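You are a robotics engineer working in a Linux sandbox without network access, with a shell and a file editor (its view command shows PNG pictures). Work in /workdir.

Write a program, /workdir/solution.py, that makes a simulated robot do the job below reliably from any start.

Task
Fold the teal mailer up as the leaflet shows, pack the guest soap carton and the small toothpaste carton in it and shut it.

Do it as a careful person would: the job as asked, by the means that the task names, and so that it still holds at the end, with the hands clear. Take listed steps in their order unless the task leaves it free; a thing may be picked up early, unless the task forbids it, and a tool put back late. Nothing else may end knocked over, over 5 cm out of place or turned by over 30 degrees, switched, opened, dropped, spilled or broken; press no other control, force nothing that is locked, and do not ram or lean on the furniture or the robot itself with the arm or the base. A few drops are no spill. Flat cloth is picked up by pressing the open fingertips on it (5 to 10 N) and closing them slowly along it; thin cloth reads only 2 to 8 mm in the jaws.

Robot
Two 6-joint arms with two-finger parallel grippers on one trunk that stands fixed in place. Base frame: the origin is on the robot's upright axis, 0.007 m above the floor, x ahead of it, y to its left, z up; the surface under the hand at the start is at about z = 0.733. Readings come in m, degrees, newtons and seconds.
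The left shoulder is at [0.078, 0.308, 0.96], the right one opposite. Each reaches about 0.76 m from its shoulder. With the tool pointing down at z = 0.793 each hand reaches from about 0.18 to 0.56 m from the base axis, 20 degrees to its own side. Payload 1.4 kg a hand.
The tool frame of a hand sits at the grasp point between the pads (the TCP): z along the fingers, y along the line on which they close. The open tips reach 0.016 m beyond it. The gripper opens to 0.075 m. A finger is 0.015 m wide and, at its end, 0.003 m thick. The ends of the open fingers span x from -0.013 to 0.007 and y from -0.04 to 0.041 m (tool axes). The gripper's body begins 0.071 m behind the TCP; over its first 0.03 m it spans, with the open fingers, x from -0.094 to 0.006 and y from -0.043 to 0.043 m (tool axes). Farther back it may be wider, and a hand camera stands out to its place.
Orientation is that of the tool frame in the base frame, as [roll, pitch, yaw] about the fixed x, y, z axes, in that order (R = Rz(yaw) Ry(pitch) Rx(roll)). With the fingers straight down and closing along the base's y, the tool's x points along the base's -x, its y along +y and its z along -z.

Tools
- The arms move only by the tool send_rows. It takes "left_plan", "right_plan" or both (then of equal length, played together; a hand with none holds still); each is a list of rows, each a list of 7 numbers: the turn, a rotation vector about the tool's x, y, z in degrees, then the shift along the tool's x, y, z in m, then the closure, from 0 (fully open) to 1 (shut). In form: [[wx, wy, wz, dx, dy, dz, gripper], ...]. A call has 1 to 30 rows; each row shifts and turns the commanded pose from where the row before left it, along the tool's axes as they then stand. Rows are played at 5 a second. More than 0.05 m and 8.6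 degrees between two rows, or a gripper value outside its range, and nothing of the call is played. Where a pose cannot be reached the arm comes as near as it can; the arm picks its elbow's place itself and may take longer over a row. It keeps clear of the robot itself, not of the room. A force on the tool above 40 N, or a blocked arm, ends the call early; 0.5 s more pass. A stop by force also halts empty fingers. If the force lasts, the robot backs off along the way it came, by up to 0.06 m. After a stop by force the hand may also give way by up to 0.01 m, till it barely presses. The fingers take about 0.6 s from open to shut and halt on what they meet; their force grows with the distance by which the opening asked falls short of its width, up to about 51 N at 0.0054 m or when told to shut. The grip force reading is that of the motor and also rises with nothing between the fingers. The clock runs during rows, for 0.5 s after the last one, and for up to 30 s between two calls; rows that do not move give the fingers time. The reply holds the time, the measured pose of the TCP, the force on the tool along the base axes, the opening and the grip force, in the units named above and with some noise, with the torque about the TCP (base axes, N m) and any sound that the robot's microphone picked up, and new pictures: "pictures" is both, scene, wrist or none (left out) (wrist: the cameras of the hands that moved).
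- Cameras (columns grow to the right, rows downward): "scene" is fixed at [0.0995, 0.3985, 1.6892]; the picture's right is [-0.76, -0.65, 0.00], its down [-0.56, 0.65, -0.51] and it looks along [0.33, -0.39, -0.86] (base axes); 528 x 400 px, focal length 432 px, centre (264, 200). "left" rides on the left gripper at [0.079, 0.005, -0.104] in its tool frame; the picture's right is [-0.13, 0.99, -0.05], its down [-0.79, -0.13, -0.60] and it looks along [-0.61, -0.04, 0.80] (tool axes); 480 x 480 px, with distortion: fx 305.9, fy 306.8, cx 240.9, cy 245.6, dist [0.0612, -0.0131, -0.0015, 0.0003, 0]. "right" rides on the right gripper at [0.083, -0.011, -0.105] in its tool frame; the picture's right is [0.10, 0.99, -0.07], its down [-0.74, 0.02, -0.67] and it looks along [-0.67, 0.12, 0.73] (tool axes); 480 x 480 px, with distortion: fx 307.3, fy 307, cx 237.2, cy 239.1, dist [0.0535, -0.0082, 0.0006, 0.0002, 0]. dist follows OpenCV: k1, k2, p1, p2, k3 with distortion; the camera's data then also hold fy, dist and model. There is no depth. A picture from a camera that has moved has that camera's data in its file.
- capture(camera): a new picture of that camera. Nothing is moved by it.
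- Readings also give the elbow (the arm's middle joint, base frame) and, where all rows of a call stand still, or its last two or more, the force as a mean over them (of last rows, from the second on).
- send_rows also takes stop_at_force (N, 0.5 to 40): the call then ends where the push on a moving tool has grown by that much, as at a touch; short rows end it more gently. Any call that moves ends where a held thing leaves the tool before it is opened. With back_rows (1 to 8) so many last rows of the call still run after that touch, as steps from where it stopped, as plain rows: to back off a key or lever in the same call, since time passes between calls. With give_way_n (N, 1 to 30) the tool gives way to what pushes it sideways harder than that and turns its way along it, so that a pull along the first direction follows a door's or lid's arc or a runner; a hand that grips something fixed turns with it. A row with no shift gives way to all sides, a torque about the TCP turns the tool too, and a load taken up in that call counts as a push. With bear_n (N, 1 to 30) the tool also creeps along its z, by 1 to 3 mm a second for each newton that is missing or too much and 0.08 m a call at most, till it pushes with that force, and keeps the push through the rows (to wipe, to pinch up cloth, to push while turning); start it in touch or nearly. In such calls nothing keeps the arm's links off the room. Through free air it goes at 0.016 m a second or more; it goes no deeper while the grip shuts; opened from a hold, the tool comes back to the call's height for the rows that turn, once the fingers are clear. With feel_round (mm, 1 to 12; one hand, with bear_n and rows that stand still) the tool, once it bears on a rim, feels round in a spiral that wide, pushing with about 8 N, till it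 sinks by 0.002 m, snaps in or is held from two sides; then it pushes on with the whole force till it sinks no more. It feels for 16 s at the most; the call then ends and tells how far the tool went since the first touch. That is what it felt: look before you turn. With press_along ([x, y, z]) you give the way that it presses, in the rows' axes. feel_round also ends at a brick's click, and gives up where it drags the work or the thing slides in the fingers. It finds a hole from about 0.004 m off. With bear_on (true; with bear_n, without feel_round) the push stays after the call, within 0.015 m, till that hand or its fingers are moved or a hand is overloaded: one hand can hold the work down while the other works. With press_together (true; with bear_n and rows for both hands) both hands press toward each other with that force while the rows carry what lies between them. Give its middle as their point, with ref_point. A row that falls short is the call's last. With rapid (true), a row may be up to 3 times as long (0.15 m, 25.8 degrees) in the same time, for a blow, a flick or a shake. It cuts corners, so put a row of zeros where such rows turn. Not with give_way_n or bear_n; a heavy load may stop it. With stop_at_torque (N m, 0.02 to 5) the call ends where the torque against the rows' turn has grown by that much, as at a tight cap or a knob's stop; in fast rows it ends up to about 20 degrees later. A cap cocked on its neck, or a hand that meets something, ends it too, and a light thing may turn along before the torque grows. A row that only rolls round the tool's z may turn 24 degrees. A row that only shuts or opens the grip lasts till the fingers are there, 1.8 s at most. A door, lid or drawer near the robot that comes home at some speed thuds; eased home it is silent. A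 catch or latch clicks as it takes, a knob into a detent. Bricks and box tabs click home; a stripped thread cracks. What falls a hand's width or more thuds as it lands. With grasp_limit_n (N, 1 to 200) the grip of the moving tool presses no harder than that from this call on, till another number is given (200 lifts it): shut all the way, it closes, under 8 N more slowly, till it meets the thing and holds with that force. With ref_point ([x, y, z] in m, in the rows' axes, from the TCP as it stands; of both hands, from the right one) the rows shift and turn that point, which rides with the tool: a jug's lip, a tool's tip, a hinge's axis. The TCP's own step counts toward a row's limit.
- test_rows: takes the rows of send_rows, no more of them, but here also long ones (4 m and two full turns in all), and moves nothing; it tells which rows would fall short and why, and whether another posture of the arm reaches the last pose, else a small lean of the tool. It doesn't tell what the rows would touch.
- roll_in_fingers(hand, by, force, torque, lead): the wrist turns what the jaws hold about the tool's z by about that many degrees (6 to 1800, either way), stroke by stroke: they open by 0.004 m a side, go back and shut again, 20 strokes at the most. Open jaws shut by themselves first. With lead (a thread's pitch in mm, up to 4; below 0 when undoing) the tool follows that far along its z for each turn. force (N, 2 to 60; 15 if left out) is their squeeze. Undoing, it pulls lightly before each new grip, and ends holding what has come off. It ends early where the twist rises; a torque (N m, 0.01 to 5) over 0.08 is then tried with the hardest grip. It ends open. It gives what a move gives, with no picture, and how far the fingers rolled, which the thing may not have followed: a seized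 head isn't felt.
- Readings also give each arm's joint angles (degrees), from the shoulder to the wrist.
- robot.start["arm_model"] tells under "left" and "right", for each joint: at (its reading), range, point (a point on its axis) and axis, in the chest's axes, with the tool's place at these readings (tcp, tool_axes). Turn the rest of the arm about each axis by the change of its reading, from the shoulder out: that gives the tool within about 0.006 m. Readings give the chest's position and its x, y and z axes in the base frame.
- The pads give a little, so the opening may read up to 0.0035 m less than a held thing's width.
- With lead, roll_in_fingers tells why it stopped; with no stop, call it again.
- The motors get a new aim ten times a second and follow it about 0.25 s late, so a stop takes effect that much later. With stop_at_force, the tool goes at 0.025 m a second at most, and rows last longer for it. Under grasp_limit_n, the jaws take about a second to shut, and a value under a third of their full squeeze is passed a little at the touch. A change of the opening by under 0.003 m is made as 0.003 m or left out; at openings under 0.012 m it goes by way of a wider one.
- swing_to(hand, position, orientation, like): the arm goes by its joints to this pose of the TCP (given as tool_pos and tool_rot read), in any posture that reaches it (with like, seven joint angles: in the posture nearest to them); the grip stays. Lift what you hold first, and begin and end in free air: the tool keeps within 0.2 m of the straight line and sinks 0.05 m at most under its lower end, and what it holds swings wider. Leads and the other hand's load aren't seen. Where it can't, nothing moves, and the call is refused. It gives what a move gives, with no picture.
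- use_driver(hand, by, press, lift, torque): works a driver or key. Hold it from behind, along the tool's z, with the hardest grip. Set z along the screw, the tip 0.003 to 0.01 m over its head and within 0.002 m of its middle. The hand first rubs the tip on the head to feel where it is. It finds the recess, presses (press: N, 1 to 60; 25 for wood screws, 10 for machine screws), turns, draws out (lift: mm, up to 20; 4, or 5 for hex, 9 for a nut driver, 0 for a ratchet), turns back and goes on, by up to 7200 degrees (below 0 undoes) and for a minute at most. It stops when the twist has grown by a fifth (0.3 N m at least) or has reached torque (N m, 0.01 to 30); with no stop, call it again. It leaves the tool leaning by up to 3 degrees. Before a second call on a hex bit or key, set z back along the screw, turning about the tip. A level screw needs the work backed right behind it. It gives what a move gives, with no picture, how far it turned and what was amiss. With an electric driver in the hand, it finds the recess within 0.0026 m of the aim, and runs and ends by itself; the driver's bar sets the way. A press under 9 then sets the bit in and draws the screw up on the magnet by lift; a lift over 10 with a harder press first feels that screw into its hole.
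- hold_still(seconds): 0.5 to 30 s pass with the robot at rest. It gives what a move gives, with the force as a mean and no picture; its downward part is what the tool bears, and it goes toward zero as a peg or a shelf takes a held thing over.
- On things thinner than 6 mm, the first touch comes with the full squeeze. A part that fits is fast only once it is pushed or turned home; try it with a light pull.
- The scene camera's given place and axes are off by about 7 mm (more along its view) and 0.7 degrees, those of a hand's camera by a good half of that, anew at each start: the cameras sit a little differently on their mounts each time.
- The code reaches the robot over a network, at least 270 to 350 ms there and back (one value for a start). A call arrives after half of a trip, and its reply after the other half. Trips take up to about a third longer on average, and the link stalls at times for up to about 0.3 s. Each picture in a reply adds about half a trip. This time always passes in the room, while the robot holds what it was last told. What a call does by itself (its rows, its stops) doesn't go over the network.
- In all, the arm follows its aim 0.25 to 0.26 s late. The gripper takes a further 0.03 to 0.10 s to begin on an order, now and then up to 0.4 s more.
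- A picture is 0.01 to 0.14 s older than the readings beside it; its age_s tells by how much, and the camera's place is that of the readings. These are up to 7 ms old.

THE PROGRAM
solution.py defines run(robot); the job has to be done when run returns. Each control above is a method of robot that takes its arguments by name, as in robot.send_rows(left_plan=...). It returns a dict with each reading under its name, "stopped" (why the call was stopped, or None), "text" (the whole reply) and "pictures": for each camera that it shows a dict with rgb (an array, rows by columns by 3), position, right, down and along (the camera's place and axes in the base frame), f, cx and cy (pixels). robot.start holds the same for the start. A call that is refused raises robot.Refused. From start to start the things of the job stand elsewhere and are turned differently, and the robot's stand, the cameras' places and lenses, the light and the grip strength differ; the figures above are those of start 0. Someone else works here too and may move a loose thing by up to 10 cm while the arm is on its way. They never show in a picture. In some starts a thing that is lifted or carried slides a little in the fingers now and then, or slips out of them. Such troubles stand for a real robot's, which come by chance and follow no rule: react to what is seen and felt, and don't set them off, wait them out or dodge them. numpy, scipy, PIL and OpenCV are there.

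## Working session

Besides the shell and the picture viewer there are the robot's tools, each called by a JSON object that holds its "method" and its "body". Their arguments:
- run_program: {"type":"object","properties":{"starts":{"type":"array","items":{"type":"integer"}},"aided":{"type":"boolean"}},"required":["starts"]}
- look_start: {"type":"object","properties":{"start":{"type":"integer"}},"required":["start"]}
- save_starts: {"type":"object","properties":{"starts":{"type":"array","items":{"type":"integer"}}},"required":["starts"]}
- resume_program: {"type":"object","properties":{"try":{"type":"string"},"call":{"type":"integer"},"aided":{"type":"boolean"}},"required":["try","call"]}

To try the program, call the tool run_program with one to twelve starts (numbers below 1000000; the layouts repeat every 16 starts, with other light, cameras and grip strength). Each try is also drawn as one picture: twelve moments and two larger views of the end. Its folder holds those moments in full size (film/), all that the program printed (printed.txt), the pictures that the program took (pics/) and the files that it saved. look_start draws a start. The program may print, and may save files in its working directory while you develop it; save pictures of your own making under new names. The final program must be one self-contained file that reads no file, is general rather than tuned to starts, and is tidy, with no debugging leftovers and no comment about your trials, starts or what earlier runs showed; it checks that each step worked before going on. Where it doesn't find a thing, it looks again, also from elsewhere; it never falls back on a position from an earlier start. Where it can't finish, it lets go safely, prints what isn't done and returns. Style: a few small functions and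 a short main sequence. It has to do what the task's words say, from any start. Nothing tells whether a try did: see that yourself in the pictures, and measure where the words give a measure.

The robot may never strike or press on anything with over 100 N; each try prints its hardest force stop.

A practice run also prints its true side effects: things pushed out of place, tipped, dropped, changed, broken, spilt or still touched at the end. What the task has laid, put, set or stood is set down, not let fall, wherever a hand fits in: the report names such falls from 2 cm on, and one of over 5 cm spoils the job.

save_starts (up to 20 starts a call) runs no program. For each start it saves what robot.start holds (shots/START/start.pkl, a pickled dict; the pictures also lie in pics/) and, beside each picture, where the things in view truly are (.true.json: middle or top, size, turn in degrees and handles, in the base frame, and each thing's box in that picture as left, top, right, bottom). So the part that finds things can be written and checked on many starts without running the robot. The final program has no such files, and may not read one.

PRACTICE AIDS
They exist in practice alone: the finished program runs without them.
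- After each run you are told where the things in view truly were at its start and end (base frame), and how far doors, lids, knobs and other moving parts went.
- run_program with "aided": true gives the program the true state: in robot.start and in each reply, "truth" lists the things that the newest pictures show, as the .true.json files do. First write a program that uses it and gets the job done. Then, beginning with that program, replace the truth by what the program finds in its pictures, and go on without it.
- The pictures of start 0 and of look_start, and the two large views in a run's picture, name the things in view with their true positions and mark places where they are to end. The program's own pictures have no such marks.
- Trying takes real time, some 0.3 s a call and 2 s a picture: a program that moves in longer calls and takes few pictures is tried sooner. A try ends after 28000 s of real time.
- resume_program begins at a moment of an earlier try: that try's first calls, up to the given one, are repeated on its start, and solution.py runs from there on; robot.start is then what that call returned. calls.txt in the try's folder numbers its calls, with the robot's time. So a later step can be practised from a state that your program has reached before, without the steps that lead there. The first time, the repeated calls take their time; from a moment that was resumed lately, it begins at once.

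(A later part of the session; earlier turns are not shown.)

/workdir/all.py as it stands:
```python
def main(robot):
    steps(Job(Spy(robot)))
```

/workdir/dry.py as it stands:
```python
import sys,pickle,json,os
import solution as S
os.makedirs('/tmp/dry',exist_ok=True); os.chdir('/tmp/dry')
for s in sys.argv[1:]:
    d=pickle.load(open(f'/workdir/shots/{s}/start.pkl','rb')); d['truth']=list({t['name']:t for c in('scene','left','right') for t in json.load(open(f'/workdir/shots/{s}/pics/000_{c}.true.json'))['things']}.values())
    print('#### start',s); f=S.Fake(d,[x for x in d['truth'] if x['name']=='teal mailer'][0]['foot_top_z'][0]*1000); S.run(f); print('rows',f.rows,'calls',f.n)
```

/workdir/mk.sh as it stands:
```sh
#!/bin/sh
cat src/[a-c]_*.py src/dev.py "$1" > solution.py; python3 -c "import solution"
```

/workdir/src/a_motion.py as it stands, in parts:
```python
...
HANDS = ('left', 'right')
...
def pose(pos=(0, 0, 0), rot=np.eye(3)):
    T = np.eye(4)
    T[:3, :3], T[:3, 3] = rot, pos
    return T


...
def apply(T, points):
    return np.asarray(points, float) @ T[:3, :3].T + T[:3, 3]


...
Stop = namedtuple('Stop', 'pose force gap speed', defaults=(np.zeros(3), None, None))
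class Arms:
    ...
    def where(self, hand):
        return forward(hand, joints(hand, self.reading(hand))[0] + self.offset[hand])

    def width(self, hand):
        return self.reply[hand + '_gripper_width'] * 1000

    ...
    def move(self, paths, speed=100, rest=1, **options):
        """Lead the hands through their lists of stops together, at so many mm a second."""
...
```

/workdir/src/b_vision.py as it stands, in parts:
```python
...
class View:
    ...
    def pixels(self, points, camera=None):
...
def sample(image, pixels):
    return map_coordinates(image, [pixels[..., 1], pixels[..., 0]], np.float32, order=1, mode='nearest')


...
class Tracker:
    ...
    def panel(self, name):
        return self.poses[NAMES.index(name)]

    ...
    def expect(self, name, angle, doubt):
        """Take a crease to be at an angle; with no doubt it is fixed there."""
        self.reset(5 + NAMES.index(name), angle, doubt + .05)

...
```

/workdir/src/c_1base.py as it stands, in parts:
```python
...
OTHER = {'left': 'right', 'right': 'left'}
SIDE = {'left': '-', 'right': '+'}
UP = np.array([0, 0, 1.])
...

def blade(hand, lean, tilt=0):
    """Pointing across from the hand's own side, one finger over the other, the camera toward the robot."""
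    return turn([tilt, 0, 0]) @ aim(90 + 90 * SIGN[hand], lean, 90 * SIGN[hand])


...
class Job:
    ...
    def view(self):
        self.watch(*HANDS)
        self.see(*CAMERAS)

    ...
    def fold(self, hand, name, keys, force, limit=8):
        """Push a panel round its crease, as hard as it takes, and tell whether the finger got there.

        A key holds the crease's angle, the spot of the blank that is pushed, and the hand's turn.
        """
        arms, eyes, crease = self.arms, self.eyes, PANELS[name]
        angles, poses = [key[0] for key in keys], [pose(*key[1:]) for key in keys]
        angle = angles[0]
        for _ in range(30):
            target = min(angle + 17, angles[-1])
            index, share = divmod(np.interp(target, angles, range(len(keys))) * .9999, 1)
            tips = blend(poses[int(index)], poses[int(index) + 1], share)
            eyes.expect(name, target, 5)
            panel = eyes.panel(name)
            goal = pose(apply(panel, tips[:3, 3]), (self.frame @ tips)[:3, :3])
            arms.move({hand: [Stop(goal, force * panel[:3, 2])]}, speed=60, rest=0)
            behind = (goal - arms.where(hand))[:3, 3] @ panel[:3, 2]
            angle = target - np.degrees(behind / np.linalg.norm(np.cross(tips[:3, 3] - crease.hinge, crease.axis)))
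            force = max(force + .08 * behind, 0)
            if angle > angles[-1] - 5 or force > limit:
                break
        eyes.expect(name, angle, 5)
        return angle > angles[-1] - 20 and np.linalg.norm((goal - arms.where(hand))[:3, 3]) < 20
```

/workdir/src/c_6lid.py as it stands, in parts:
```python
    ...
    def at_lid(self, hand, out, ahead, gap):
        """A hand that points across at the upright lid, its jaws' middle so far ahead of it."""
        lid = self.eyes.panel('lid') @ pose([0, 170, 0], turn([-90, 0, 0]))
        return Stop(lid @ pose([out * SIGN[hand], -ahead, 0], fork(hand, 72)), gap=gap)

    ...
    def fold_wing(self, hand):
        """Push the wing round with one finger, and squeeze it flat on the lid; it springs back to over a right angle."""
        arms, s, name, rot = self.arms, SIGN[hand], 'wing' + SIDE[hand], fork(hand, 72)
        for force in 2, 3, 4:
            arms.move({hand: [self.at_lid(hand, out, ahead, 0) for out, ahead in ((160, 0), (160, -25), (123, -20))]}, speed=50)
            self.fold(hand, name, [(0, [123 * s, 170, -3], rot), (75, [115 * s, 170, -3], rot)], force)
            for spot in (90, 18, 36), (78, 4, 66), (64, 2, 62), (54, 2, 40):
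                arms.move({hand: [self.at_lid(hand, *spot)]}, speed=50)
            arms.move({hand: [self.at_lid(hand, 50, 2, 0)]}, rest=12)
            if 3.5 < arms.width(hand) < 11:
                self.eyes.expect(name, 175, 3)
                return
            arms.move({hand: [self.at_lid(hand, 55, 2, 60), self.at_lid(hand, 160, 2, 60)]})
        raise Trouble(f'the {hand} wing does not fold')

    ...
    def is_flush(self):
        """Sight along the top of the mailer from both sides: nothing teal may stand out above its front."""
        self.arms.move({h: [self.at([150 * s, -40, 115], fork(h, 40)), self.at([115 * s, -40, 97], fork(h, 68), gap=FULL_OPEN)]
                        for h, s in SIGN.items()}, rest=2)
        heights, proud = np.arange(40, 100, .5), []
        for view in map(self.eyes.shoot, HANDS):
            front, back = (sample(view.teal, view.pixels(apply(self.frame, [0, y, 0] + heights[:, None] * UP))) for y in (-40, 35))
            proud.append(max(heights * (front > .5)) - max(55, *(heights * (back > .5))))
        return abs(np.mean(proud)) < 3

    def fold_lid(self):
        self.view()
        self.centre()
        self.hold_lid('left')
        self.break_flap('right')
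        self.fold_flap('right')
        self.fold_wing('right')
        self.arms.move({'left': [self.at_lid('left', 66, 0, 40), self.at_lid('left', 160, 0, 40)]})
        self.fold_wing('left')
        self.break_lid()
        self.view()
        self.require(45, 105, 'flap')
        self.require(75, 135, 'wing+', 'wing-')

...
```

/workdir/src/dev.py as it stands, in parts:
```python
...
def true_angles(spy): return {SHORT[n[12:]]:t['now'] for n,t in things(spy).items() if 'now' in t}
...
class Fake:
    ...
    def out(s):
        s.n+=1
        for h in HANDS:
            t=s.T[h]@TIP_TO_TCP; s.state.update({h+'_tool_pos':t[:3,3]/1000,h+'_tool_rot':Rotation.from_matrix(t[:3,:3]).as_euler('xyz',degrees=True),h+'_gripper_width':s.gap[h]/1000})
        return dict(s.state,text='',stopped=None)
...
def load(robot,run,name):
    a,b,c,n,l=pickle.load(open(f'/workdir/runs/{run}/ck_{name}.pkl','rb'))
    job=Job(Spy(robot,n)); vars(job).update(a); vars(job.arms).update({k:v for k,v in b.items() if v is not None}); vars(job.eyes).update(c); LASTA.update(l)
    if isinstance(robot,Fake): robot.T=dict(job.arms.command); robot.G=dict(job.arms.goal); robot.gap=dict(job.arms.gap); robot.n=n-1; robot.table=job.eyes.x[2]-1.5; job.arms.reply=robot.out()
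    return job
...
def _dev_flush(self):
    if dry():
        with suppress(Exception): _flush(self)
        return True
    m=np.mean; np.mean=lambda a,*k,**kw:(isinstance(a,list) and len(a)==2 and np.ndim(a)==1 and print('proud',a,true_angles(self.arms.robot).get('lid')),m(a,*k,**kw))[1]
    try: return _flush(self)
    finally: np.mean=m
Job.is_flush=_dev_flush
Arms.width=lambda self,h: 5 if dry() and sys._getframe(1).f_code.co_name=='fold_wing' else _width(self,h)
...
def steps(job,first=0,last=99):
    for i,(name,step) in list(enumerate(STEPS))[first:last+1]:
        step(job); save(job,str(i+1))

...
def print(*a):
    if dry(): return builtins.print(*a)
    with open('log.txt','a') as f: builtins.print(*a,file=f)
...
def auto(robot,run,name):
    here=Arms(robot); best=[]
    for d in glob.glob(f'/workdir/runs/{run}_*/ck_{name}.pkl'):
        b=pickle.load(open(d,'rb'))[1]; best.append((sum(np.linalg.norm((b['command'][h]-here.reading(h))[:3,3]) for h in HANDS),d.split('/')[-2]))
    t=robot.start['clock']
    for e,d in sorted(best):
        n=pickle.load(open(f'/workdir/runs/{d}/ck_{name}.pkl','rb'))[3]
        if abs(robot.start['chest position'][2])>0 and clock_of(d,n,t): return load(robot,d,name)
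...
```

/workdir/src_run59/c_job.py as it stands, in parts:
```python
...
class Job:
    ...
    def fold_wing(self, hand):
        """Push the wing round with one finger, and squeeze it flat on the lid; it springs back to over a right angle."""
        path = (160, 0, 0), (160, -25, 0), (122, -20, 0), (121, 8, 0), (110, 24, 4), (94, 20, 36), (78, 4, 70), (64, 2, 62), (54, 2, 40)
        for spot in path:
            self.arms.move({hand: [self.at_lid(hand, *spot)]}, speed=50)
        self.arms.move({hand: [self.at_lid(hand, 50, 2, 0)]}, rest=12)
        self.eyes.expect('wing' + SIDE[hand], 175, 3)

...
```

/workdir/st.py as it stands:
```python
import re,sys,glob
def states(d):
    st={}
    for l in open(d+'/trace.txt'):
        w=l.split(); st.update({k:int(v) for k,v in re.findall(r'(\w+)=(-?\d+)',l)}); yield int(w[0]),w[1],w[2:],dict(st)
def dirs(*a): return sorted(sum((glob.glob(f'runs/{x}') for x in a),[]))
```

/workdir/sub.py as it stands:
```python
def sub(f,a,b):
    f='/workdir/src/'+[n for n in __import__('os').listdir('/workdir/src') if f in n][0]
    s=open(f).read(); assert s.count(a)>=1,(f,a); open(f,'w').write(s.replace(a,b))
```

```bash
cd /workdir && cat > t49.py <<'E'
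from st import *
for d in dirs('079_*','083_*'):
    o=[];last=None;lid=None
    for n,f,w,s in states(d):
        if f in('lift_front','pry','fold_walls','fold') :
            if s.get('back')!=last and s.get('back',0)<100 and not any(x>=100 for x in [int(k.split(':')[1]) for k in o]): o.append(f"{f[:4]}:{s.get('back',0)}")
            elif s.get('back',0)>=100 and not o[-1].startswith('E'): o.append('E:100')
            last=s.get('back')
        if f=='carry': lid=s.get('lid',0); break
    print(d[5:],'lid',lid,*o)
E
python3 t49.py; grep -E "lift_front|pry|fold_walls" runs/083_start37/trace.txt | cut -c1-150 | head -12;  grep -E "lift_front|pry|fold_walls" runs/083_start38/trace.txt | cut -c1-150 | head -12
```

```text
079_start16 lid 0 pry:2 pry:36 pry:9 lift:56 pry:25 fold:72 fold:95 E:100
079_start17 lid 0 pry:2 pry:36 pry:8 lift:56 pry:26 fold:78 E:100
079_start20 lid 8 pry:3 pry:36 pry:8 lift:56 pry:25 fold:78 E:100
079_start21 lid 0 pry:2 pry:36 pry:9 lift:56 pry:25 fold:80 E:100
079_start23 lid 6 pry:3 pry:36 pry:9 lift:55 pry:24 fold:72 E:100
079_start24 lid 0 pry:3 pry:37 pry:9 lift:56 pry:25 fold:72 fold:97 E:100
079_start25 lid 0 pry:3 pry:36 pry:9 lift:55 pry:24 fold:72 fold:97 E:100
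079_start26 lid 0 pry:2 lift:0 pry:3 pry:5 pry:40 pry:10 lift:55 pry:24 fold:78 E:100
079_start27 lid 0 pry:2 pry:36 pry:9 lift:55 pry:24 fold:73 fold:96 E:100
079_start28 lid 0 pry:2 pry:36 pry:9 lift:55 pry:24 fold:80 E:100
079_start29 lid 8 pry:3 pry:36 pry:9 lift:56 pry:25 fold:72 E:100
079_start31 lid 0 pry:2 pry:37 pry:10 lift:57 pry:26 fold:76 E:100
083_start32 lid 0 pry:2 pry:36 pry:9 lift:55 pry:24 fold:73 fold:96 E:100
083_start34 lid None
083_start35 lid 0 pry:3 pry:37 pry:9 lift:55 pry:24 fold:78 E:100
083_start36 lid 0 pry:3 pry:36 pry:8 lift:56 pry:25 fold:75 fold:97 E:100
083_start37 lid 12 pry:2 pry:35 pry:8 lift:55 pry:25 fold:23 fold:75 E:100
083_start38 lid 0 pry:2 pry:36 pry:9 lift:56 pry:25 fold:74 fold:97 E:100
083_start42 lid 0 pry:3 pry:36 pry:9 lift:55 pry:25 fold:73 fold:93 E:100
083_start44 lid 0 pry:2 pry:37 pry:9 lift:55 pry:25 fold:84 E:100
083_start45 lid 0 pry:3 pry:37 pry:9 lift:57 pry:25 fold:72 fold:93 E:100
083_start46 lid 9 pry:3 pry:37 pry:9 lift:55 pry:24 fold:74 E:100
94 pry l-75,-27,-3 F0,1,-17 w0 r110,-24,25 F-0,-0,2 w40
97 pry r94,-22,9 F-5,-0,2 w41 Z=751 back=2
98 pry r56,-22,105 F-7,-0,-1 w41 Y=-31 Z=783 back=35 front=7 outerL=2 outerR=2 tilt=36
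99 pry r56,-22,105 F-7,-0,-1 w41
100 pry r105,-17,148 F0,-1,1 w40 Y=-42 Z=758 back=8 front=0 tilt=9
101 lift_front r116,-21,2 F-2,-0,-2 w0
102 lift_front r115,-21,2 F-1,-0,-1 w0
103 lift_front r23,-24,122 F0,-0,2 w0 X=409 Y=-18 Z=796 back=55 front=5 tilt=55
104 lift_front r23,-24,122 F-0,-0,2 w0
108 pry r102,-25,18 F-0,0,1 w0 Y=-37 Z=773 back=25 front=1 tilt=25
109 pry l-15,-23,50 F-1,-0,1 w0 X=407
110 fold_walls l-18,-27,1 F0,1,-17 w0 Y=-42 Z=756 front=11 tilt=7
95 pry l-72,-28,-1 F-1,1,-17 w0 r107,-23,25 F0,0,2 w40 Y=-41
98 pry r95,-25,9 F-5,0,3 w41 Z=747 back=2 tilt=2
99 pry r55,-26,107 F-7,0,-2 w41 Y=-29 Z=779 back=36 front=7 outerL=2 outerR=2 tilt=36
100 pry r55,-26,107 F-7,0,-2 w41
101 pry r102,-17,149 F0,-1,-1 w40 Y=-40 Z=754 back=9 front=0 tilt=9
102 lift_front r112,-26,1 F1,1,1 w0
103 lift_front r111,-25,1 F2,0,2 w0
104 lift_front r21,-25,123 F0,0,2 w0 X=407 Y=-15 Z=793 back=56 front=5 tilt=56
105 lift_front r21,-25,123 F0,0,2 w0
109 pry r102,-27,18 F1,-0,1 w0 X=405 Y=-35 Z=770 back=25 front=1 tilt=25
110 pry l-16,-24,50 F-1,0,2 w0 outerL=1 outerR=1
111 fold_walls l-18,-26,3 F-1,1,-16 w0 Y=-41 Z=752 front=12 tilt=7
```

```bash
cd /workdir && python3 - <<'E'
from sub import sub
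sub('3walls',"((12, 222), (35, 215), (55, 190), (75, 130), (80, 56))","((12, 222), (35, 215), (60, 205), (87, 190), (87, 56))")
E
grep -E "proud|inside" runs/083_*/log.txt | sed 's/np.float64//g' | cut -c1-150
```

```text
runs/083_start32/log.txt:[362] inside 3.9999999999999964 [ 7. 25. 10.] [424.  15.   8.]
runs/083_start32/log.txt:[388] inside 3.0 [ 7. 28. 10.] [  5. -19.  11.]
runs/083_start32/log.txt:proud [(-31.5), (-12.5)] 88.5
runs/083_start32/log.txt:proud [(-33.5), (-10.0)] 89.0
runs/083_start32/log.txt:proud [(-16.0), (-1.5)] 88.9
runs/083_start32/log.txt:proud [(-21.0), (-1.0)] 89.2
runs/083_start35/log.txt:[344] inside 0.0 [-1. 25. 11.] [388. -41.   8.]
runs/083_start35/log.txt:[368] inside 16.0 [ 0. 30. 11.] [ 17. -19.  11.]
runs/083_start35/log.txt:[380] inside -2.0 [-0. 30. 11.] [ -1. -20.  11.]
runs/083_start35/log.txt:proud [(-33.5), (-3.5)] 87.4
runs/083_start35/log.txt:proud [(-12.5), (1.5)] 87.8
runs/083_start35/log.txt:proud [(-35.5), (0.0)] 88.9
runs/083_start35/log.txt:proud [(-2.0), (0.5)] 89.1
runs/083_start36/log.txt:[338] inside -1.0000000000000036 [-1. 25. 11.] [541.  44.   8.]
runs/083_start36/log.txt:[362] inside -2.0 [-2. 31. 11.] [ -0. -17.  11.]
runs/083_start36/log.txt:proud [(0.0), (-0.5)] 91.5
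runs/083_start38/log.txt:[346] inside 6.999999999999998 [ 8. 24. 11.] [388.  36.   9.]
runs/083_start38/log.txt:[370] inside -2.0 [ 9. 28. 11.] [  1. -19.  12.]
runs/083_start38/log.txt:proud [(3.5), (1.5)] 91.3
runs/083_start42/log.txt:[325] inside 3.0 [ 2. 22. 11.] [393. -32.   9.]
runs/083_start42/log.txt:[347] inside -4.0 [ 2. 29. 11.] [ -3. -19.  12.]
runs/083_start42/log.txt:proud [(-34.0), (-10.5)] 88.7
runs/083_start42/log.txt:proud [(-23.5), (-1.0)] 89.1
runs/083_start42/log.txt:proud [(-18.5), (0.0)] 89.1
runs/083_start42/log.txt:proud [(-20.0), (4.0)] 89.1
runs/083_start44/log.txt:[348] inside 0.9999999999999964 [-1. 25. 11.] [389.  53.   8.]
runs/083_start44/log.txt:[372] inside 19.0 [ 0. 30. 11.] [ 22. -19.  11.]
runs/083_start44/log.txt:[384] inside 3.0 [-0. 30. 11.] [  6. -21.  11.]
runs/083_start44/log.txt:proud [(0.5), (-0.5)] 91.2
runs/083_start45/log.txt:[356] inside 8.999999999999996 [ 9. 26. 11.] [472. -48.   8.]
runs/083_start45/log.txt:[378] inside 4.9999999999999964 [ 9. 26. 11.] [  7. -19.  11.]
runs/083_start45/log.txt:proud [(-32.5), (-10.0)] 87.5
runs/083_start45/log.txt:proud [(-9.0), (3.5)] 88.9
runs/083_start46/log.txt:[355] inside 8.999999999999998 [ 7. 23. 11.] [387. -31.   8.]
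runs/083_start46/log.txt:[379] inside -2.0 [ 6. 27. 11.] [ -1. -19.  11.]
runs/083_start46/log.txt:proud [(-32.0), (-7.5)] 88.6
runs/083_start46/log.txt:proud [(-7.0), (-0.5)] None
runs/083_start46/log.txt:proud [(-13.5), (-1.0)] 89.0
runs/083_start46/log.txt:proud [(-6.5), (0.5)] 89.1
```

```bash
cd /workdir && python3 - <<'E'
from sub import sub
s=open('src/c_6lid.py').read()
old=s[s.index("        heights, proud = "):s.index("    def fold_lid")]
sub('6lid',old,'''        points = np.mgrid[:1, -40:40:25, 40:100:.5].T[:, :, 0]
        teal = [sample(view.teal, view.pixels(apply(self.frame, points))) > .5 for view in map(self.eyes.shoot, HANDS)]
        tops = (teal * points[..., 2]).max(1).mean(0)
        return tops.min() > 55 and np.ptp(tops) < 4.5

''')
sub('6lid','nothing teal may stand out above its front.','it has to be level, with nothing standing out.')
p='src/dev.py'; s=open(p).read()
old=s[s.index("    m=np.mean; np.mean="):s.index("Job.is_flush=_dev_flush")]
s=s.replace(old,'''    m=np.ptp; np.ptp=lambda a:(print('tops',a,true_angles(self.arms.robot).get('lid')),m(a))[1]
    try: return _flush(self)
    finally: np.ptp=m
''')
open(p,'w').write(s)
E
./mk.sh all.py && python3 dry.py 12 2>&1 | grep -v "^==" | cut -c1-200 | grep -E "fold_walls|call 2[5-9]|rows|Err|EXC"; grep "ck 8" runs/079_start16/log.txt runs/083_start46/log.txt
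cat > e31.py <<'E'
def main(robot):
    job=auto(robot,'079','8') or auto(robot,'083','8'); steps(job,8)
E
./mk.sh e31.py
```

```text
  !! call 58 fold_walls r fing/lid  -9 @11; r cyl/flap  -20 @11
  !! call 59 fold_walls r fing/flap  -9 @14
  !! call 255 break_flap r fing/flap  -1 @0
  !! call 259 fold_flap r body/flap  -10 @15
  !! call 267 fold_wing r fing/wing+  -4 @2
  !! call 269 fold_wing r fing/lid  -2 @12
  !! call 277 fold_wing l fing/wing-  -4 @2
  !! call 279 fold_wing l fing/lid  -2 @0
  !! call 293 tuck r fing/flap  -4 @5
rows 2598 calls 308
runs/079_start16/log.txt:require front 90 99/102 back 81 37/39
runs/079_start16/log.txt:== ck 8 call 379
runs/083_start46/log.txt:require front 91 66/66 back 84 40/42
runs/083_start46/log.txt:== ck 8 call 380
```

```bash
cd /workdir && cat > e31.py <<'E'
def main(robot):
    job=load(robot,'079_start16','8'); steps(job,8)
E
./mk.sh e31.py
```

```text
(no output)
```

{"method": "resume_program", "body": {"try": "079_start16", "call": 379, "aided": true}}

```text
start 16: the program ran to its end; ended at 951 s after 59 calls; force stops 0; side effects: gift box lid is still touched; gift box left dust is still touched; picture: runs/084_start16/film.png
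truly, at the start (base frame, m): teal mailer middle [0.444, -0.121, 0.735], turned -132.0 degrees; guest soap carton middle [0.484, 0.201, 0.742], turned -151.0 degrees; teal mailer inside top [0.447, -0.124, 0.736], turned -132.0 degrees; small toothpaste carton middle [0.358, -0.4, 0.743], turned -116.0 degrees; teal mailer right inner wall middle [0.316, -0.266, 0.735], turned to 0.0 degrees (shut 90.0, open 0.0); teal mailer right wall top middle [0.338, -0.241, 0.735], turned to 0.0 degrees (shut 90.0, open 0.0); teal mailer right back ear middle [0.433, -0.264, 0.735], turned to 0.0 degrees (shut 90.0, open 0.0); teal mailer right outer wall middle [0.362, -0.214, 0.735], turned to -0.0 degrees (shut 90.0, open 0.0); teal mailer right lid wing middle [0.506, -0.316, 0.735], turned to 0.0 degrees (shut 90.0, open 0.0); teal mailer right front ear middle [0.303, -0.149, 0.735], turned to -0.0 degrees (shut 90.0, open 0.0); teal mailer back wall middle [0.51, -0.179, 0.735], turned to -0.0 degrees (shut 90.0, open 0.0); teal mailer lid middle [0.575, -0.237, 0.735], turned to -0.0 degrees (shut 90.0, open 0.0); teal mailer front wall middle [0.379, -0.063, 0.735], turned to 0.0 degrees (shut 90.0, open 0.0); teal mailer tuck flap middle [0.637, -0.291, 0.735], turned to -0.0 degrees (shut 90.0, open 0.0); teal mailer left back ear middle [0.586, -0.092, 0.735], turned to 0.0 degrees (shut 90.0, open 0.0); teal mailer left lid wing middle [0.645, -0.158, 0.735], turned to 0.0 degrees (shut 90.0, open 0.0)
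truly, at the end (base frame, m): teal mailer middle [0.416, -0.004, 0.735], turned -91.0 degrees; guest soap carton middle [0.447, -0.008, 0.746], turned -91.0 degrees; teal mailer inside top [0.42, -0.004, 0.737], turned -91.0 degrees; small toothpaste carton middle [0.404, -0.019, 0.746], turned 91.0 degrees; teal mailer left lid wing middle [0.476, 0.1, 0.854], turned to 1.4 degrees (shut 90.0, open 0.0); teal mailer right lid wing middle [0.469, -0.11, 0.853], turned to 13.6 degrees (shut 90.0, open 0.0); teal mailer left wall top middle [0.417, 0.086, 0.799], turned to 81.9 degrees (shut 90.0, open 0.0); teal mailer lid middle [0.476, -0.005, 0.853], turned to -2.7 degrees (shut 90.0, open 0.0); teal mailer left inner wall middle [0.417, 0.082, 0.768], turned to 97.4 degrees (shut 90.0, open 0.0); teal mailer left outer wall middle [0.417, 0.089, 0.767], turned to 89.6 degrees (shut 90.0, open 0.0); teal mailer tuck flap middle [0.452, -0.005, 0.917], turned to 72.3 degrees (shut 90.0, open 0.0); teal mailer back wall middle [0.473, -0.005, 0.767], turned to 89.9 degrees (shut 90.0, open 0.0); teal mailer right wall top middle [0.415, -0.095, 0.798], turned to 83.5 degrees (shut 90.0, open 0.0); teal mailer right outer wall middle [0.415, -0.098, 0.767], turned to 89.6 degrees (shut 90.0, open 0.0); teal mailer right inner wall middle [0.415, -0.091, 0.768], turned to 95.8 degrees (shut 90.0, open 0.0); teal mailer front wall middle [0.359, -0.004, 0.767], turned to 89.5 degrees (shut 90.0, open 0.0)
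truly, parts that move: teal mailer right inner wall turns from 90 (shut) to 0 (open) degrees: 0 at the start, 0 to 109.4 on the way, 95.8 at the end; teal mailer right wall top turns from 90 (shut) to 0 (open) degrees: 0 at the start, 0 to 99.3 on the way, 83.5 at the end; teal mailer right back ear turns from 90 (shut) to 0 (open) degrees: 0 at the start, -14.6 to 155.8 on the way, 89.5 at the end; teal mailer right outer wall turns from 90 (shut) to 0 (open) degrees: -0 at the start, -0 to 90.4 on the way, 89.6 at the end; teal mailer right lid wing turns from 90 (shut) to 0 (open) degrees: 0 at the start, -0.5 to 29.9 on the way, 13.6 at the end; teal mailer right front ear turns from 90 (shut) to 0 (open) degrees: -0 at the start, -27.8 to 164.1 on the way, 89.5 at the end; teal mailer back wall turns from 90 (shut) to 0 (open) degrees: -0 at the start, -0 to 143.1 on the way, 89.9 at the end; teal mailer lid turns from 90 (shut) to 0 (open) degrees: -0 at the start, -5.6 to 1 on the way, -2.7 at the end
EXC Trouble('the right wing does not fold') [('steps', 1640), ('fold_lid', 1337), ('fold_wing', 1279)]
```

```bash
cd /workdir && cut -c1-200 runs/084_start16/log.txt; grep -E "fold_wing| fold " runs/084_start16/trace.txt | sed -E 's/ [ps](x|y|z|yaw|tilt)=-?[0-9]+//g' | cut -c1-150
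```

```text
[383] look s93/116 l119/137 r125/146 [433  -9 -90] err[  0 -11   0] lid=2/-1 innerR=99/96
EXC Trouble('the right wing does not fold') [('steps', 1640), ('fold_lid', 1337), ('fold_wing', 1279)]
394 fold_wing r121,77,107 F2,-1,2 w0
395 fold r118,42,103 F1,-1,1 w0 f2.0 X=430 wingR=11 yaw=-90
396 fold r113,36,107 F-1,-2,0 w0 f1.4 X=425 lid=-2 wingR=16
397 fold r107,37,109 F-2,-2,0 w0 f1.6 wingR=18
398 fold r103,37,109 F-2,-3,-0 w0 f2.1
399 fold r100,37,110 F-2,-4,-0 w0 f2.7 Y=1 wingR=20
400 fold r98,37,110 F-3,-3,-0 w0 f3.1
401 fold r96,38,111 F-3,-4,-0 w0 f3.7 X=423
402 fold r96,38,111 F-2,-4,0 w0 f4.1
403 fold r95,37,111 F-3,-4,0 w0 f4.4
404 fold r95,37,111 F-3,-5,0 w0 f4.7
405 fold r95,37,111 F-3,-5,0 w0 f5.0
406 fold r95,35,111 F-3,-4,0 w0 f5.3 X=421 yaw=-91
407 fold_wing r96,50,112 F-2,-1,-0 w36 X=414 Y=-1 Z=737 wingL=2 wingR=22
408 fold_wing r90,67,111 F-4,-1,-1 w66 lid=-3 wingR=24
409 fold_wing r79,70,109 F-5,-1,-2 w62 wingR=29
410 fold_wing r65,70,111 F-4,-1,-2 w40 wingR=18
411 fold_wing r54,60,107 F-0,-1,0 w0 X=417 wingR=23
412 fold_wing r164,59,112 F-2,1,-2 w60 Y=-6 Z=735 wingR=12
413 fold_wing r121,77,108 F1,-1,1 w0
414 fold r114,35,103 F2,-1,2 w0 f3.0
415 fold r105,32,106 F-2,-1,0 w0 f1.7 Y=-4 wingR=18
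416 fold r97,34,109 F-2,-1,0 w0 f1.8 wingR=20
417 fold r95,35,109 F-2,-2,0 w0 f2.1
418 fold r95,35,109 F-1,-2,0 w0 f2.4
419 fold_wing r95,49,110 F-1,-2,1 w36 X=413 wingR=22
420 fold_wing r88,68,110 F-3,-2,-1 w66 Y=-1 wingR=25
421 fold_wing r77,71,109 F-4,-2,-2 w61 wingR=29
422 fold_wing r65,71,111 F-3,-1,-1 w40 X=415 wingR=17
423 fold_wing r51,61,107 F1,-1,1 w0 X=419 wingR=23
424 fold_wing r163,58,111 F-0,-1,0 w60 X=417 Y=-4 wingR=13
425 fold_wing r120,77,107 F2,-1,2 w0
426 fold r114,29,103 F1,-1,2 w0 f4.0
427 fold r100,32,109 F-1,-2,1 w0 f2.2 Y=-2 wingR=20
428 fold r95,34,109 F-2,-2,0 w0 f2.4
429 fold r94,34,109 F-1,-3,1 w0 f2.7
430 fold_wing r95,48,109 F-0,-2,1 w36 X=412 wingR=23
431 fold_wing r88,67,109 F-2,-2,-0 w65 Y=0 wingR=26
432 fold_wing r77,72,111 F-4,-1,-1 w62 X=415 Y=2 wingR=30
433 fold_wing r65,71,109 F-3,-2,-2 w40 wingR=19
434 fold_wing r52,60,106 F1,-1,1 w0 X=420 wingR=23
435 fold_wing r163,60,113 F-1,0,-1 w60 X=416 Y=-4 wingR=14
```

```bash
cd /workdir
python3 - <<'E'
from sub import sub
s=open('src/c_6lid.py').read()
old=s[s.index("        arms, s, name, rot = self.arms"):s.index("            for spot in (90, 18, 36)")]
sub('6lid',old,'''        arms, forward = self.arms, self.eyes.panel('lid')[:3, 2]
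        for further in 0, 5, -5:
            arms.move({hand: [self.at_lid(hand, out, ahead, 0) for out, ahead in ((160, 0), (160, -25), (123, -20), (123, 8))]}, speed=50)
            force = 3
            for out, ahead in (119, 21), (115, 29), (109, 33), (100, 35):
                goal = self.at_lid(hand, out, ahead + further, 0).pose
                arms.move({hand: [Stop(pose(5 * UP) @ goal, force * forward)]}, speed=50)
                force = np.clip(force + (goal - arms.where(hand))[:3, 3] @ forward / 4, 0, 7)
''')
sub('6lid',"self.eyes.expect(name, 175, 3)","self.eyes.expect('wing' + SIDE[hand], 175, 3)")
s=open('src/c_6lid.py').read(); s=s.replace("arms, forward = self.arms","arms, normal = self.arms").replace("force * forward","force * normal").replace("@ forward / 4","@ normal / 4"); open('src/c_6lid.py','w').write(s)
E
./mk.sh e31.py
```

```text
(no output)
```

{"method": "resume_program", "body": {"try": "079_start16", "call": 379, "aided": true}}

```text
start 16: the program ran to its end; ended at 943 s after 50 calls; force stops 0; side effects: gift box lid is still touched; gift box left dust is still touched; picture: runs/085_start16/film.png
truly, at the start (base frame, m): teal mailer middle [0.444, -0.121, 0.735], turned -132.0 degrees; guest soap carton middle [0.484, 0.201, 0.742], turned -151.0 degrees; teal mailer inside top [0.447, -0.124, 0.736], turned -132.0 degrees; small toothpaste carton middle [0.358, -0.4, 0.743], turned -116.0 degrees; teal mailer right inner wall middle [0.316, -0.266, 0.735], turned to 0.0 degrees (shut 90.0, open 0.0); teal mailer right wall top middle [0.338, -0.241, 0.735], turned to 0.0 degrees (shut 90.0, open 0.0); teal mailer right back ear middle [0.433, -0.264, 0.735], turned to 0.0 degrees (shut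 90.0, open 0.0); teal mailer right outer wall middle [0.362, -0.214, 0.735], turned to -0.0 degrees (shut 90.0, open 0.0); teal mailer right lid wing middle [0.506, -0.316, 0.735], turned to 0.0 degrees (shut 90.0, open 0.0); teal mailer right front ear middle [0.303, -0.149, 0.735], turned to -0.0 degrees (shut 90.0, open 0.0); teal mailer back wall middle [0.51, -0.179, 0.735], turned to -0.0 degrees (shut 90.0, open 0.0); teal mailer lid middle [0.575, -0.237, 0.735], turned to -0.0 degrees (shut 90.0, open 0.0); teal mailer front wall middle [0.379, -0.063, 0.735], turned to 0.0 degrees (shut 90.0, open 0.0); teal mailer tuck flap middle [0.637, -0.291, 0.735], turned to -0.0 degrees (shut 90.0, open 0.0); teal mailer left back ear middle [0.586, -0.092, 0.735], turned to 0.0 degrees (shut 90.0, open 0.0); teal mailer left lid wing middle [0.645, -0.158, 0.735], turned to 0.0 degrees (shut 90.0, open 0.0)
truly, at the end (base frame, m): teal mailer middle [0.418, -0.004, 0.735], turned -90.0 degrees; guest soap carton middle [0.449, -0.007, 0.746], turned -90.0 degrees; teal mailer inside top [0.422, -0.004, 0.737], turned -90.0 degrees; small toothpaste carton middle [0.405, -0.019, 0.746], turned 92.0 degrees; teal mailer left lid wing middle [0.477, 0.101, 0.853], turned to 1.2 degrees (shut 90.0, open 0.0); teal mailer right lid wing middle [0.466, -0.107, 0.854], turned to 27.1 degrees (shut 90.0, open 0.0); teal mailer left wall top middle [0.418, 0.087, 0.799], turned to 81.9 degrees (shut 90.0, open 0.0); teal mailer lid middle [0.477, -0.004, 0.853], turned to -2.6 degrees (shut 90.0, open 0.0); teal mailer left inner wall middle [0.418, 0.083, 0.768], turned to 97.4 degrees (shut 90.0, open 0.0); teal mailer left outer wall middle [0.418, 0.09, 0.767],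 turned to 89.6 degrees (shut 90.0, open 0.0); teal mailer tuck flap middle [0.454, -0.004, 0.917], turned to 72.6 degrees (shut 90.0, open 0.0); teal mailer back wall middle [0.475, -0.004, 0.767], turned to 89.9 degrees (shut 90.0, open 0.0); teal mailer right wall top middle [0.418, -0.094, 0.798], turned to 83.5 degrees (shut 90.0, open 0.0); teal mailer right outer wall middle [0.418, -0.097, 0.767], turned to 89.6 degrees (shut 90.0, open 0.0); teal mailer right inner wall middle [0.418, -0.09, 0.768], turned to 95.8 degrees (shut 90.0, open 0.0); teal mailer front wall middle [0.361, -0.003, 0.766], turned to 89.5 degrees (shut 90.0, open 0.0)
truly, parts that move: teal mailer right inner wall turns from 90 (shut) to 0 (open) degrees: 0 at the start, 0 to 95.9 on the way, 95.8 at the end; teal mailer right wall top turns from 90 (shut) to 0 (open) degrees: 0 at the start, 0 to 83.5 on the way, 83.5 at the end; teal mailer right back ear turns from 90 (shut) to 0 (open) degrees: 0 at the start, 0 to 89.5 on the way, 89.5 at the end; teal mailer right outer wall turns from 90 (shut) to 0 (open) degrees: -0 at the start, -0 to 89.6 on the way, 89.6 at the end; teal mailer right lid wing turns from 90 (shut) to 0 (open) degrees: 0 at the start, -0.5 to 49.4 on the way, 27.1 at the end; teal mailer right front ear turns from 90 (shut) to 0 (open) degrees: -0 at the start, -0 to 89.5 on the way, 89.5 at the end; teal mailer back wall turns from 90 (shut) to 0 (open) degrees: -0 at the start, -0 to 90 on the way, 89.9 at the end; teal mailer lid turns from 90 (shut) to 0 (open) degrees: -0 at the start, -3 to 0.9 on the way, -2.6 at the end
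EXC Trouble('the right wing does not fold') [('steps', 1644), ('fold_lid', 1341), ('fold_wing', 1283)]
```

```bash
cd /workdir && cut -c1-200 runs/085_start16/log.txt; grep -E "fold_wing| fold " runs/085_start16/trace.txt | sed -E 's/ [ps](x|y|z|yaw|tilt)=-?[0-9]+//g' | cut -c1-150
```

```text
[383] look s93/116 l118/137 r125/146 [433  -9 -90] err[  0 -10   0] lid=2/-1 innerR=99/96
EXC Trouble('the right wing does not fold') [('steps', 1644), ('fold_lid', 1341), ('fold_wing', 1283)]
394 fold_wing r121,51,108 F1,-0,1 w0 wingR=6
395 fold_wing r119,33,109 F1,-3,1 w0 X=423 wingL=2 wingR=13 yaw=-90
396 fold_wing r119,30,111 F-0,-3,0 w0 X=421 wingR=15
397 fold_wing r114,28,111 F-1,-2,0 w0 wingR=20
398 fold_wing r107,24,111 F-2,-2,-0 w0 wingR=34
399 fold_wing r97,50,110 F-1,-2,0 w36 X=420 wingR=42
400 fold_wing r92,69,110 F-3,-2,-1 w66
401 fold_wing r82,75,109 F-4,-2,-1 w61 X=422 Y=5 wingR=31
402 fold_wing r70,74,109 F-4,-1,-0 w40 X=426 Y=6 wingR=34
403 fold_wing r53,64,109 F0,-1,2 w0 wingR=27
404 fold_wing r162,59,112 F-1,-0,-0 w60 X=420 Y=-3
405 fold_wing r120,48,108 F2,-1,2 w0
406 fold_wing r117,21,110 F0,-0,1 w0 wingR=34
407 fold_wing r116,24,114 F-0,0,1 w0 wingR=32
408 fold_wing r112,24,115 F-1,0,-0 w0 wingR=37
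409 fold_wing r105,22,114 F-1,-1,0 w0 Y=-2 wingR=49
410 fold_wing r98,52,112 F-2,-1,-0 w36 X=421 wingR=40
411 fold_wing r92,71,111 F-4,-2,-1 w65 Y=1 wingR=37
412 fold_wing r81,76,109 F-5,-2,-1 w62 Y=5 wingR=29
413 fold_wing r68,72,108 F-4,-1,-1 w40 X=424 wingR=34
414 fold_wing r54,61,105 F0,-1,2 w0 X=425 wingR=28
415 fold_wing r162,60,113 F-1,-0,-0 w60 X=417 Y=-4
416 fold_wing r120,49,108 F2,-0,2 w0
417 fold_wing r115,31,109 F2,-1,2 w0
418 fold_wing r113,35,115 F1,-0,1 w0
419 fold_wing r108,31,114 F1,-1,1 w0
420 fold_wing r102,33,115 F0,-1,1 w0 X=419 wingR=32
421 fold_wing r96,52,112 F-1,-2,-0 w36 Y=-1 wingR=38
422 fold_wing r90,71,112 F-3,-2,-0 w65 Y=2 wingR=36
423 fold_wing r81,74,110 F-5,-1,-2 w62 Y=5 wingR=29
424 fold_wing r67,71,109 F-3,-1,-0 w39 X=422 wingR=35
425 fold_wing r52,61,107 F1,-1,2 w0 X=424 wingR=27
426 fold_wing r163,60,112 F-1,-0,-0 w60 X=418 Y=-3
```

```bash
cd /workdir
python3 - <<'E'
from sub import sub
s=open('src/c_6lid.py').read()
old=s[s.index("        arms, normal = self.arms"):s.index("            arms.move({hand: [self.at_lid(hand, 50, 2, 0)]}, rest=12)")]
sub('6lid',old,'''        arms, holder, flat = self.arms, OTHER[hand], 1 - UP
        for further in 0, 5, -5:
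            arms.move({hand: [self.at_lid(hand, out, ahead, 0) for out, ahead in ((160, 0), (160, -25), (123, -20), (123, 8))]}, speed=50)
            force = 3 * self.eyes.panel('lid')[:3, 2]
            for out, ahead, gap in ROUND_WING:
                goal = pose(5 * UP - arms.lag(holder) * flat) @ self.at_lid(hand, out, ahead + further - gap / 2, gap).pose
                arms.move({hand: [Stop(goal, force, gap)], holder: [Stop(arms.goal[holder], -force)]}, speed=50)
                force = np.clip(force + arms.lag(hand) * flat / 5, -6, 6)
''')
sub('6lid',"arms.move({hand: [self.at_lid(hand, 50, 2, 0)]}, rest=12)","arms.move({hand: [self.at_lid(hand, 50, 2, 0)], holder: [Stop(arms.goal[holder])]}, rest=12)")
sub('1base',"""

def blade(""","""
# The way of the front fingertip round a wing: out from the lid's middle, ahead of the lid, and the gap.
ROUND_WING = [(119, 20, 0), (115, 28, 0), (108, 32, 0), (99, 34, 4), (89, 35, 36), (78, 36, 66), (65, 33, 62), (55, 22, 40)]


def blade(""")
p='src/a_motion.py'; s=open(p).read()
s=s.replace("""    def width(self, hand):""","""    def lag(self, hand):
        return (self.goal[hand] - self.where(hand))[:3, 3]

    def width(self, hand):""");open(p,'w').write(s)
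sub('1base',"behind = (goal - arms.where(hand))[:3, 3] @ panel[:3, 2]","behind = arms.lag(hand) @ panel[:3, 2]")
sub('1base',"np.linalg.norm((goal - arms.where(hand))[:3, 3]) < 20","np.linalg.norm(arms.lag(hand)) < 20")
E
./mk.sh e31.py; sed -n 18,28p src/c_1base.py
```

```text
# The way of the jaws at a side wall: x and z of the inner fingertip, the hand's lean and the gap.
ROLL_OVER = [(65, 113, 33, 0), (53, 100, 20, 36), (47, 85, 10, 68), (44, 67, 6, 68), (44, 49, 2, 63),
             (49, 32, 0, 52), (59, 22, 0, 39), (68, 20, 0, 28)]

# The way of the front fingertip round a wing: out from the lid's middle, ahead of the lid, and the gap.
ROUND_WING = [(119, 20, 0), (115, 28, 0), (108, 32, 0), (99, 34, 4), (89, 35, 36), (78, 36, 66), (65, 33, 62), (55, 22, 40)]


def blade(hand, lean, tilt=0):
    """Pointing across from the hand's own side, one finger over the other, the camera toward the robot."""
```

{"method": "resume_program", "body": {"try": "079_start16", "call": 379, "aided": true}}

```text
start 16: the program ran to its end; ended at 1010 s after 69 calls; force stops 0; side effects: none; picture: runs/086_start16/film.png
truly, at the start (base frame, m): teal mailer middle [0.444, -0.121, 0.735], turned -132.0 degrees; guest soap carton middle [0.484, 0.201, 0.742], turned -151.0 degrees; teal mailer inside top [0.447, -0.124, 0.736], turned -132.0 degrees; small toothpaste carton middle [0.358, -0.4, 0.743], turned -116.0 degrees; teal mailer right inner wall middle [0.316, -0.266, 0.735], turned to 0.0 degrees (shut 90.0, open 0.0); teal mailer right wall top middle [0.338, -0.241, 0.735], turned to 0.0 degrees (shut 90.0, open 0.0); teal mailer right back ear middle [0.433, -0.264, 0.735], turned to 0.0 degrees (shut 90.0, open 0.0); teal mailer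 right outer wall middle [0.362, -0.214, 0.735], turned to -0.0 degrees (shut 90.0, open 0.0); teal mailer right lid wing middle [0.506, -0.316, 0.735], turned to 0.0 degrees (shut 90.0, open 0.0); teal mailer right front ear middle [0.303, -0.149, 0.735], turned to -0.0 degrees (shut 90.0, open 0.0); teal mailer back wall middle [0.51, -0.179, 0.735], turned to -0.0 degrees (shut 90.0, open 0.0); teal mailer lid middle [0.575, -0.237, 0.735], turned to -0.0 degrees (shut 90.0, open 0.0); teal mailer front wall middle [0.379, -0.063, 0.735], turned to 0.0 degrees (shut 90.0, open 0.0); teal mailer tuck flap middle [0.637, -0.291, 0.735], turned to -0.0 degrees (shut 90.0, open 0.0); teal mailer left back ear middle [0.586, -0.092, 0.735], turned to 0.0 degrees (shut 90.0, open 0.0); teal mailer left lid wing middle [0.645, -0.158, 0.735], turned to 0.0 degrees (shut 90.0, open 0.0)
truly, at the end (base frame, m): teal mailer middle [0.448, 0.002, 0.735], turned -85.0 degrees; teal mailer left wall top middle [0.44, 0.092, 0.798], turned to 93.8 degrees (shut 90.0, open 0.0); teal mailer right wall top middle [0.457, -0.088, 0.798], turned to 83.5 degrees (shut 90.0, open 0.0); teal mailer left outer wall middle [0.439, 0.095, 0.767], turned to 89.6 degrees (shut 90.0, open 0.0); teal mailer right outer wall middle [0.457, -0.091, 0.767], turned to 89.6 degrees (shut 90.0, open 0.0); teal mailer left inner wall middle [0.44, 0.088, 0.766], turned to 85.5 degrees (shut 90.0, open 0.0); teal mailer right inner wall middle [0.456, -0.084, 0.768], turned to 95.8 degrees (shut 90.0, open 0.0); teal mailer lid middle [0.448, 0.002, 0.796], turned to 91.3 degrees (shut 90.0, open 0.0); teal mailer front wall middle [0.392, -0.003, 0.766], turned to 89.3 degrees (shut 90.0, open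 0.0); teal mailer back wall middle [0.504, 0.007, 0.767], turned to 91.1 degrees (shut 90.0, open 0.0); mailer leaflet middle [0.829, -0.133, 0.866], turned -95.0 degrees
truly, parts that move: teal mailer right inner wall turns from 90 (shut) to 0 (open) degrees: 0 at the start, 0 to 95.9 on the way, 95.8 at the end; teal mailer right wall top turns from 90 (shut) to 0 (open) degrees: 0 at the start, 0 to 83.5 on the way, 83.5 at the end; teal mailer right back ear turns from 90 (shut) to 0 (open) degrees: 0 at the start, 0 to 89.5 on the way, 89.5 at the end; teal mailer right outer wall turns from 90 (shut) to 0 (open) degrees: -0 at the start, -0 to 89.6 on the way, 89.6 at the end; teal mailer right lid wing turns from 90 (shut) to 0 (open) degrees: 0 at the start, -0.5 to 172 on the way, 89.1 at the end; teal mailer right front ear turns from 90 (shut) to 0 (open) degrees: -0 at the start, -0 to 89.5 on the way, 89.5 at the end; teal mailer back wall turns from 90 (shut) to 0 (open) degrees: -0 at the start, -0 to 91.2 on the way, 91.1 at the end; teal mailer lid turns from 90 (shut) to 0 (open) degrees: -0 at the start, -1.4 to 91.3 on the way, 91.3 at the end
```

```bash
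cd /workdir && cut -c1-200 runs/086_start16/log.txt; grep -E "hold_lid|flap |fold_wing| fold_lid " runs/086_start16/trace.txt | sed -E 's/ [ps](x|y|z|yaw|tilt)=-?[0-9]+//g' | cut -c1-150
```

```text
[383] look s93/116 l118/137 r124/146 [433  -9 -90] err[  0 -10   0] lid=2/-1 innerR=99/96
[425] look s49/89 l105/124 r151/168 [442  -8 -88] err[ -6 -10   0] lid=27/26 flap=72/72 innerR=99/96 wingR=102/85 wingL=104/103
require flap 72 40/44
require wing+ 102 18/28 wing- 104 19/25
== ck 9 call 425
   [433] TEXT ['stopped in row 4 (right hand): the held thing left the tool; the commanded pose is now the measured one']
   [435] TEXT ['stopped in row 3 (right hand): the held thing left the tool; the commanded pose is now the measured one']
tops [65.2 64.8 65.  65.2] 91.3
== ck 10 call 448
384 hold_lid l-165,56,113 F0,1,0 w60
385 hold_lid l-64,54,110 F-1,-0,1 w2 X=432 back=90
386 break_flap r129,58,193 F1,-0,1 w49
387 break_flap r50,56,193 F1,-0,0 w2
388 break_flap r52,36,182 F1,-1,-1 w2 X=430 Y=-1 Z=737 flap=72 tilt=2
389 break_flap r52,36,182 F1,-1,-1 w2
390 break_flap r107,44,189 F-0,-1,-1 w30 X=433 Z=735 flap=38 tilt=0
391 fold_flap r8,71,216 F1,-0,1 w62
392 fold_flap r7,45,150 F-0,2,-3 w42 Y=1 flap=132
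393 fold_flap r152,53,210 F0,-0,1 w62 flap=73
394 fold_wing r121,51,106 F3,-2,2 w0 wingR=8
395 fold_wing l-63,56,112 F-2,2,0 w2 r120,31,112 F1,-2,1 w0 X=430 Z=737 wingL=2 wingR=23 yaw=-91
396 fold_wing l-63,55,111 F-2,1,1 w2 r120,27,112 F1,-3,1 w0 wingR=29
397 fold_wing l-63,55,110 F-2,1,1 w2 r115,22,109 F-1,-1,0 w0 Z=735 wingR=39
398 fold_wing l-63,54,109 F-1,1,1 w2 r103,18,111 F-1,-1,1 w4 wingR=63
399 fold_wing l-62,53,109 F-1,0,1 w2 r95,39,116 F-2,-0,-0 w36 wingR=75
400 fold_wing l-61,53,109 F-1,0,1 w2 r81,45,114 F-1,0,1 w66 wingR=100
401 fold_wing l-61,54,110 F-2,-1,1 w2 r67,46,113 F-0,1,1 w62 wingR=120 yaw=-89
402 fold_wing l-61,54,110 F-2,-2,2 w2 r61,53,113 F-1,1,0 w40 X=432 wingR=146
403 fold_wing l-66,57,110 F-1,-1,0 w2 r51,53,111 F-1,1,0 w6 X=435 Y=4 wingR=172
404 fold_lid l-164,59,112 F1,0,-0 w40 X=440 Y=6 wingL=-1
405 fold_wing l-124,54,108 F-0,-0,1 w0 X=437 Y=9 wingL=16
406 fold_wing l-124,34,111 F1,-2,1 w0 r46,61,112 F2,2,2 w6 X=441 Y=13 wingL=45
407 fold_wing l-121,28,111 F2,-1,1 w0 r45,61,112 F2,1,2 w6 wingL=54
408 fold_wing l-114,30,115 F2,0,0 w0 r44,60,112 F2,-0,2 w6 wingL=62
409 fold_wing l-105,27,114 F1,-0,0 w4 r44,60,112 F2,-1,2 w6 wingL=77
410 fold_wing l-95,44,119 F2,1,0 w36 r43,60,112 F2,-1,2 w6 wingL=91
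411 fold_wing l-84,57,119 F1,0,0 w66 r43,59,112 F2,-2,2 w6 wingL=107
412 fold_wing l-71,54,117 F1,1,0 w62 r43,59,112 F3,-2,2 w6 wingL=121
413 fold_wing l-64,60,118 F1,2,-0 w40 r43,59,112 F3,-3,2 w6 wingL=142
414 fold_wing l-58,61,117 F3,0,-2 w6 r47,61,111 F2,-1,1 w6 X=443 Y=9 wingL=172
```

```bash
cd /workdir && grep -E "break_lid|watch|tuck" runs/086_start16/trace.txt | sed -E 's/ [ps](x|y|z|yaw|tilt)=-?[0-9]+//g' | cut -c1-150; python3 - <<'E'
from st import *
for d in dirs('079_*','08[13]_*'):
    for n,f,w,s in states(d):
        if f=='tuck': print(d[5:],s.get('wingR'),s.get('wingL'),s.get('flap'),s.get('lid')); break
E
```

```text
380 watch l-200,-63,116 F-0,-0,1 w60 r182,-58,119 F-0,0,-1 w58 X=434 Y=2 Z=735 bearR=90 fearR=90 front=89 innerL=98 innerR=96 outerL=90 outerR=90 topL
415 break_lid l-54,46,116 F3,2,-2 w6 r51,47,112 F-1,1,0 w6 X=440 Y=4 lid=10
416 break_lid l-54,34,112 F4,2,-2 w6 r51,35,107 F-1,1,0 w6 lid=25
417 break_lid l-53,24,104 F3,2,-3 w6 r51,25,98 F-1,1,-1 w6 X=442 lid=41 yaw=-87
418 break_lid l-53,18,95 F3,2,-2 w6 r51,18,91 F-1,1,-1 w6 lid=55
419 break_lid l-53,27,104 F3,1,-3 w6 r53,27,101 F-2,1,-2 w6 X=445 lid=42
420 break_lid l-53,38,111 F2,1,-3 w6 r53,38,108 F-2,0,-2 w6 lid=29
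421 break_lid l-122,24,100 F1,0,-0 w60 r121,27,100 F0,-1,0 w60 X=448 Y=2 lid=26 wingL=103 wingR=85
422 watch l-198,-60,121 F0,0,-1 w60 r180,-60,118 F1,-1,3 w60
426 tuck l-83,-29,67 F-0,1,-6 w0 r3,-4,172 F1,-0,2 w75
427 tuck l-84,-29,66 F-1,0,-14 w0 r3,-4,173 F1,0,2 w75 topL=82
428 tuck r3,-6,146 F1,0,1 w75 flap=76 innerL=96 lid=28 topL=84
429 tuck r6,-1,130 F1,1,0 w72 flap=91 lid=34 wingR=87
430 tuck r6,-9,111 F1,1,-0 w62 flap=103 lid=44 topL=84
431 tuck r7,-13,100 F-0,2,-2 w55 flap=114 innerL=94 lid=52
432 tuck r5,-18,92 F0,1,-1 w52 X=450 lid=59 topL=86 wingR=88 yaw=-85
433 tuck r4,-20,85 F-1,3,-4 w52 lid=64
434 tuck l-86,-28,64 F0,0,-14 w0 r5,-20,83 F-0,2,-3 w52 innerL=92 topL=88
435 tuck r5,-23,78 F0,0,-3 w51 X=452 Y=4 flap=105 innerL=88 lid=74 topL=92
436 tuck l-86,-28,63 F-1,-1,-14 w0 r5,-23,78 F0,1,-3 w51 innerL=86 topL=95
437 tuck r6,-22,74 F0,-2,-2 w63 flap=101 lid=76
438 tuck l-191,-62,119 F1,0,0 w60 X=448 back=91 flap=99 lid=79 topL=94
439 tuck r7,-31,68 F1,-1,-2 w67 flap=93 lid=87
440 tuck r8,-42,121 F0,-0,1 w72
079_start16 14 2 74 24
079_start17 103 87 72 25
079_start21 104 103 74 24
079_start23 104 94 71 23
079_start24 103 103 71 28
079_start25 104 103 73 26
079_start27 104 97 73 24
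079_start28 104 98 71 25
079_start31 103 103 69 27
081_start28 104 103 70 25
083_start32 104 23 70 30
083_start35 104 24 73 30
083_start36 103 103 68 25
083_start38 104 91 73 24
083_start42 104 24 70 30
083_start44 104 103 72 28
083_start45 104 22 71 32
083_start46 104 22 70 32
```

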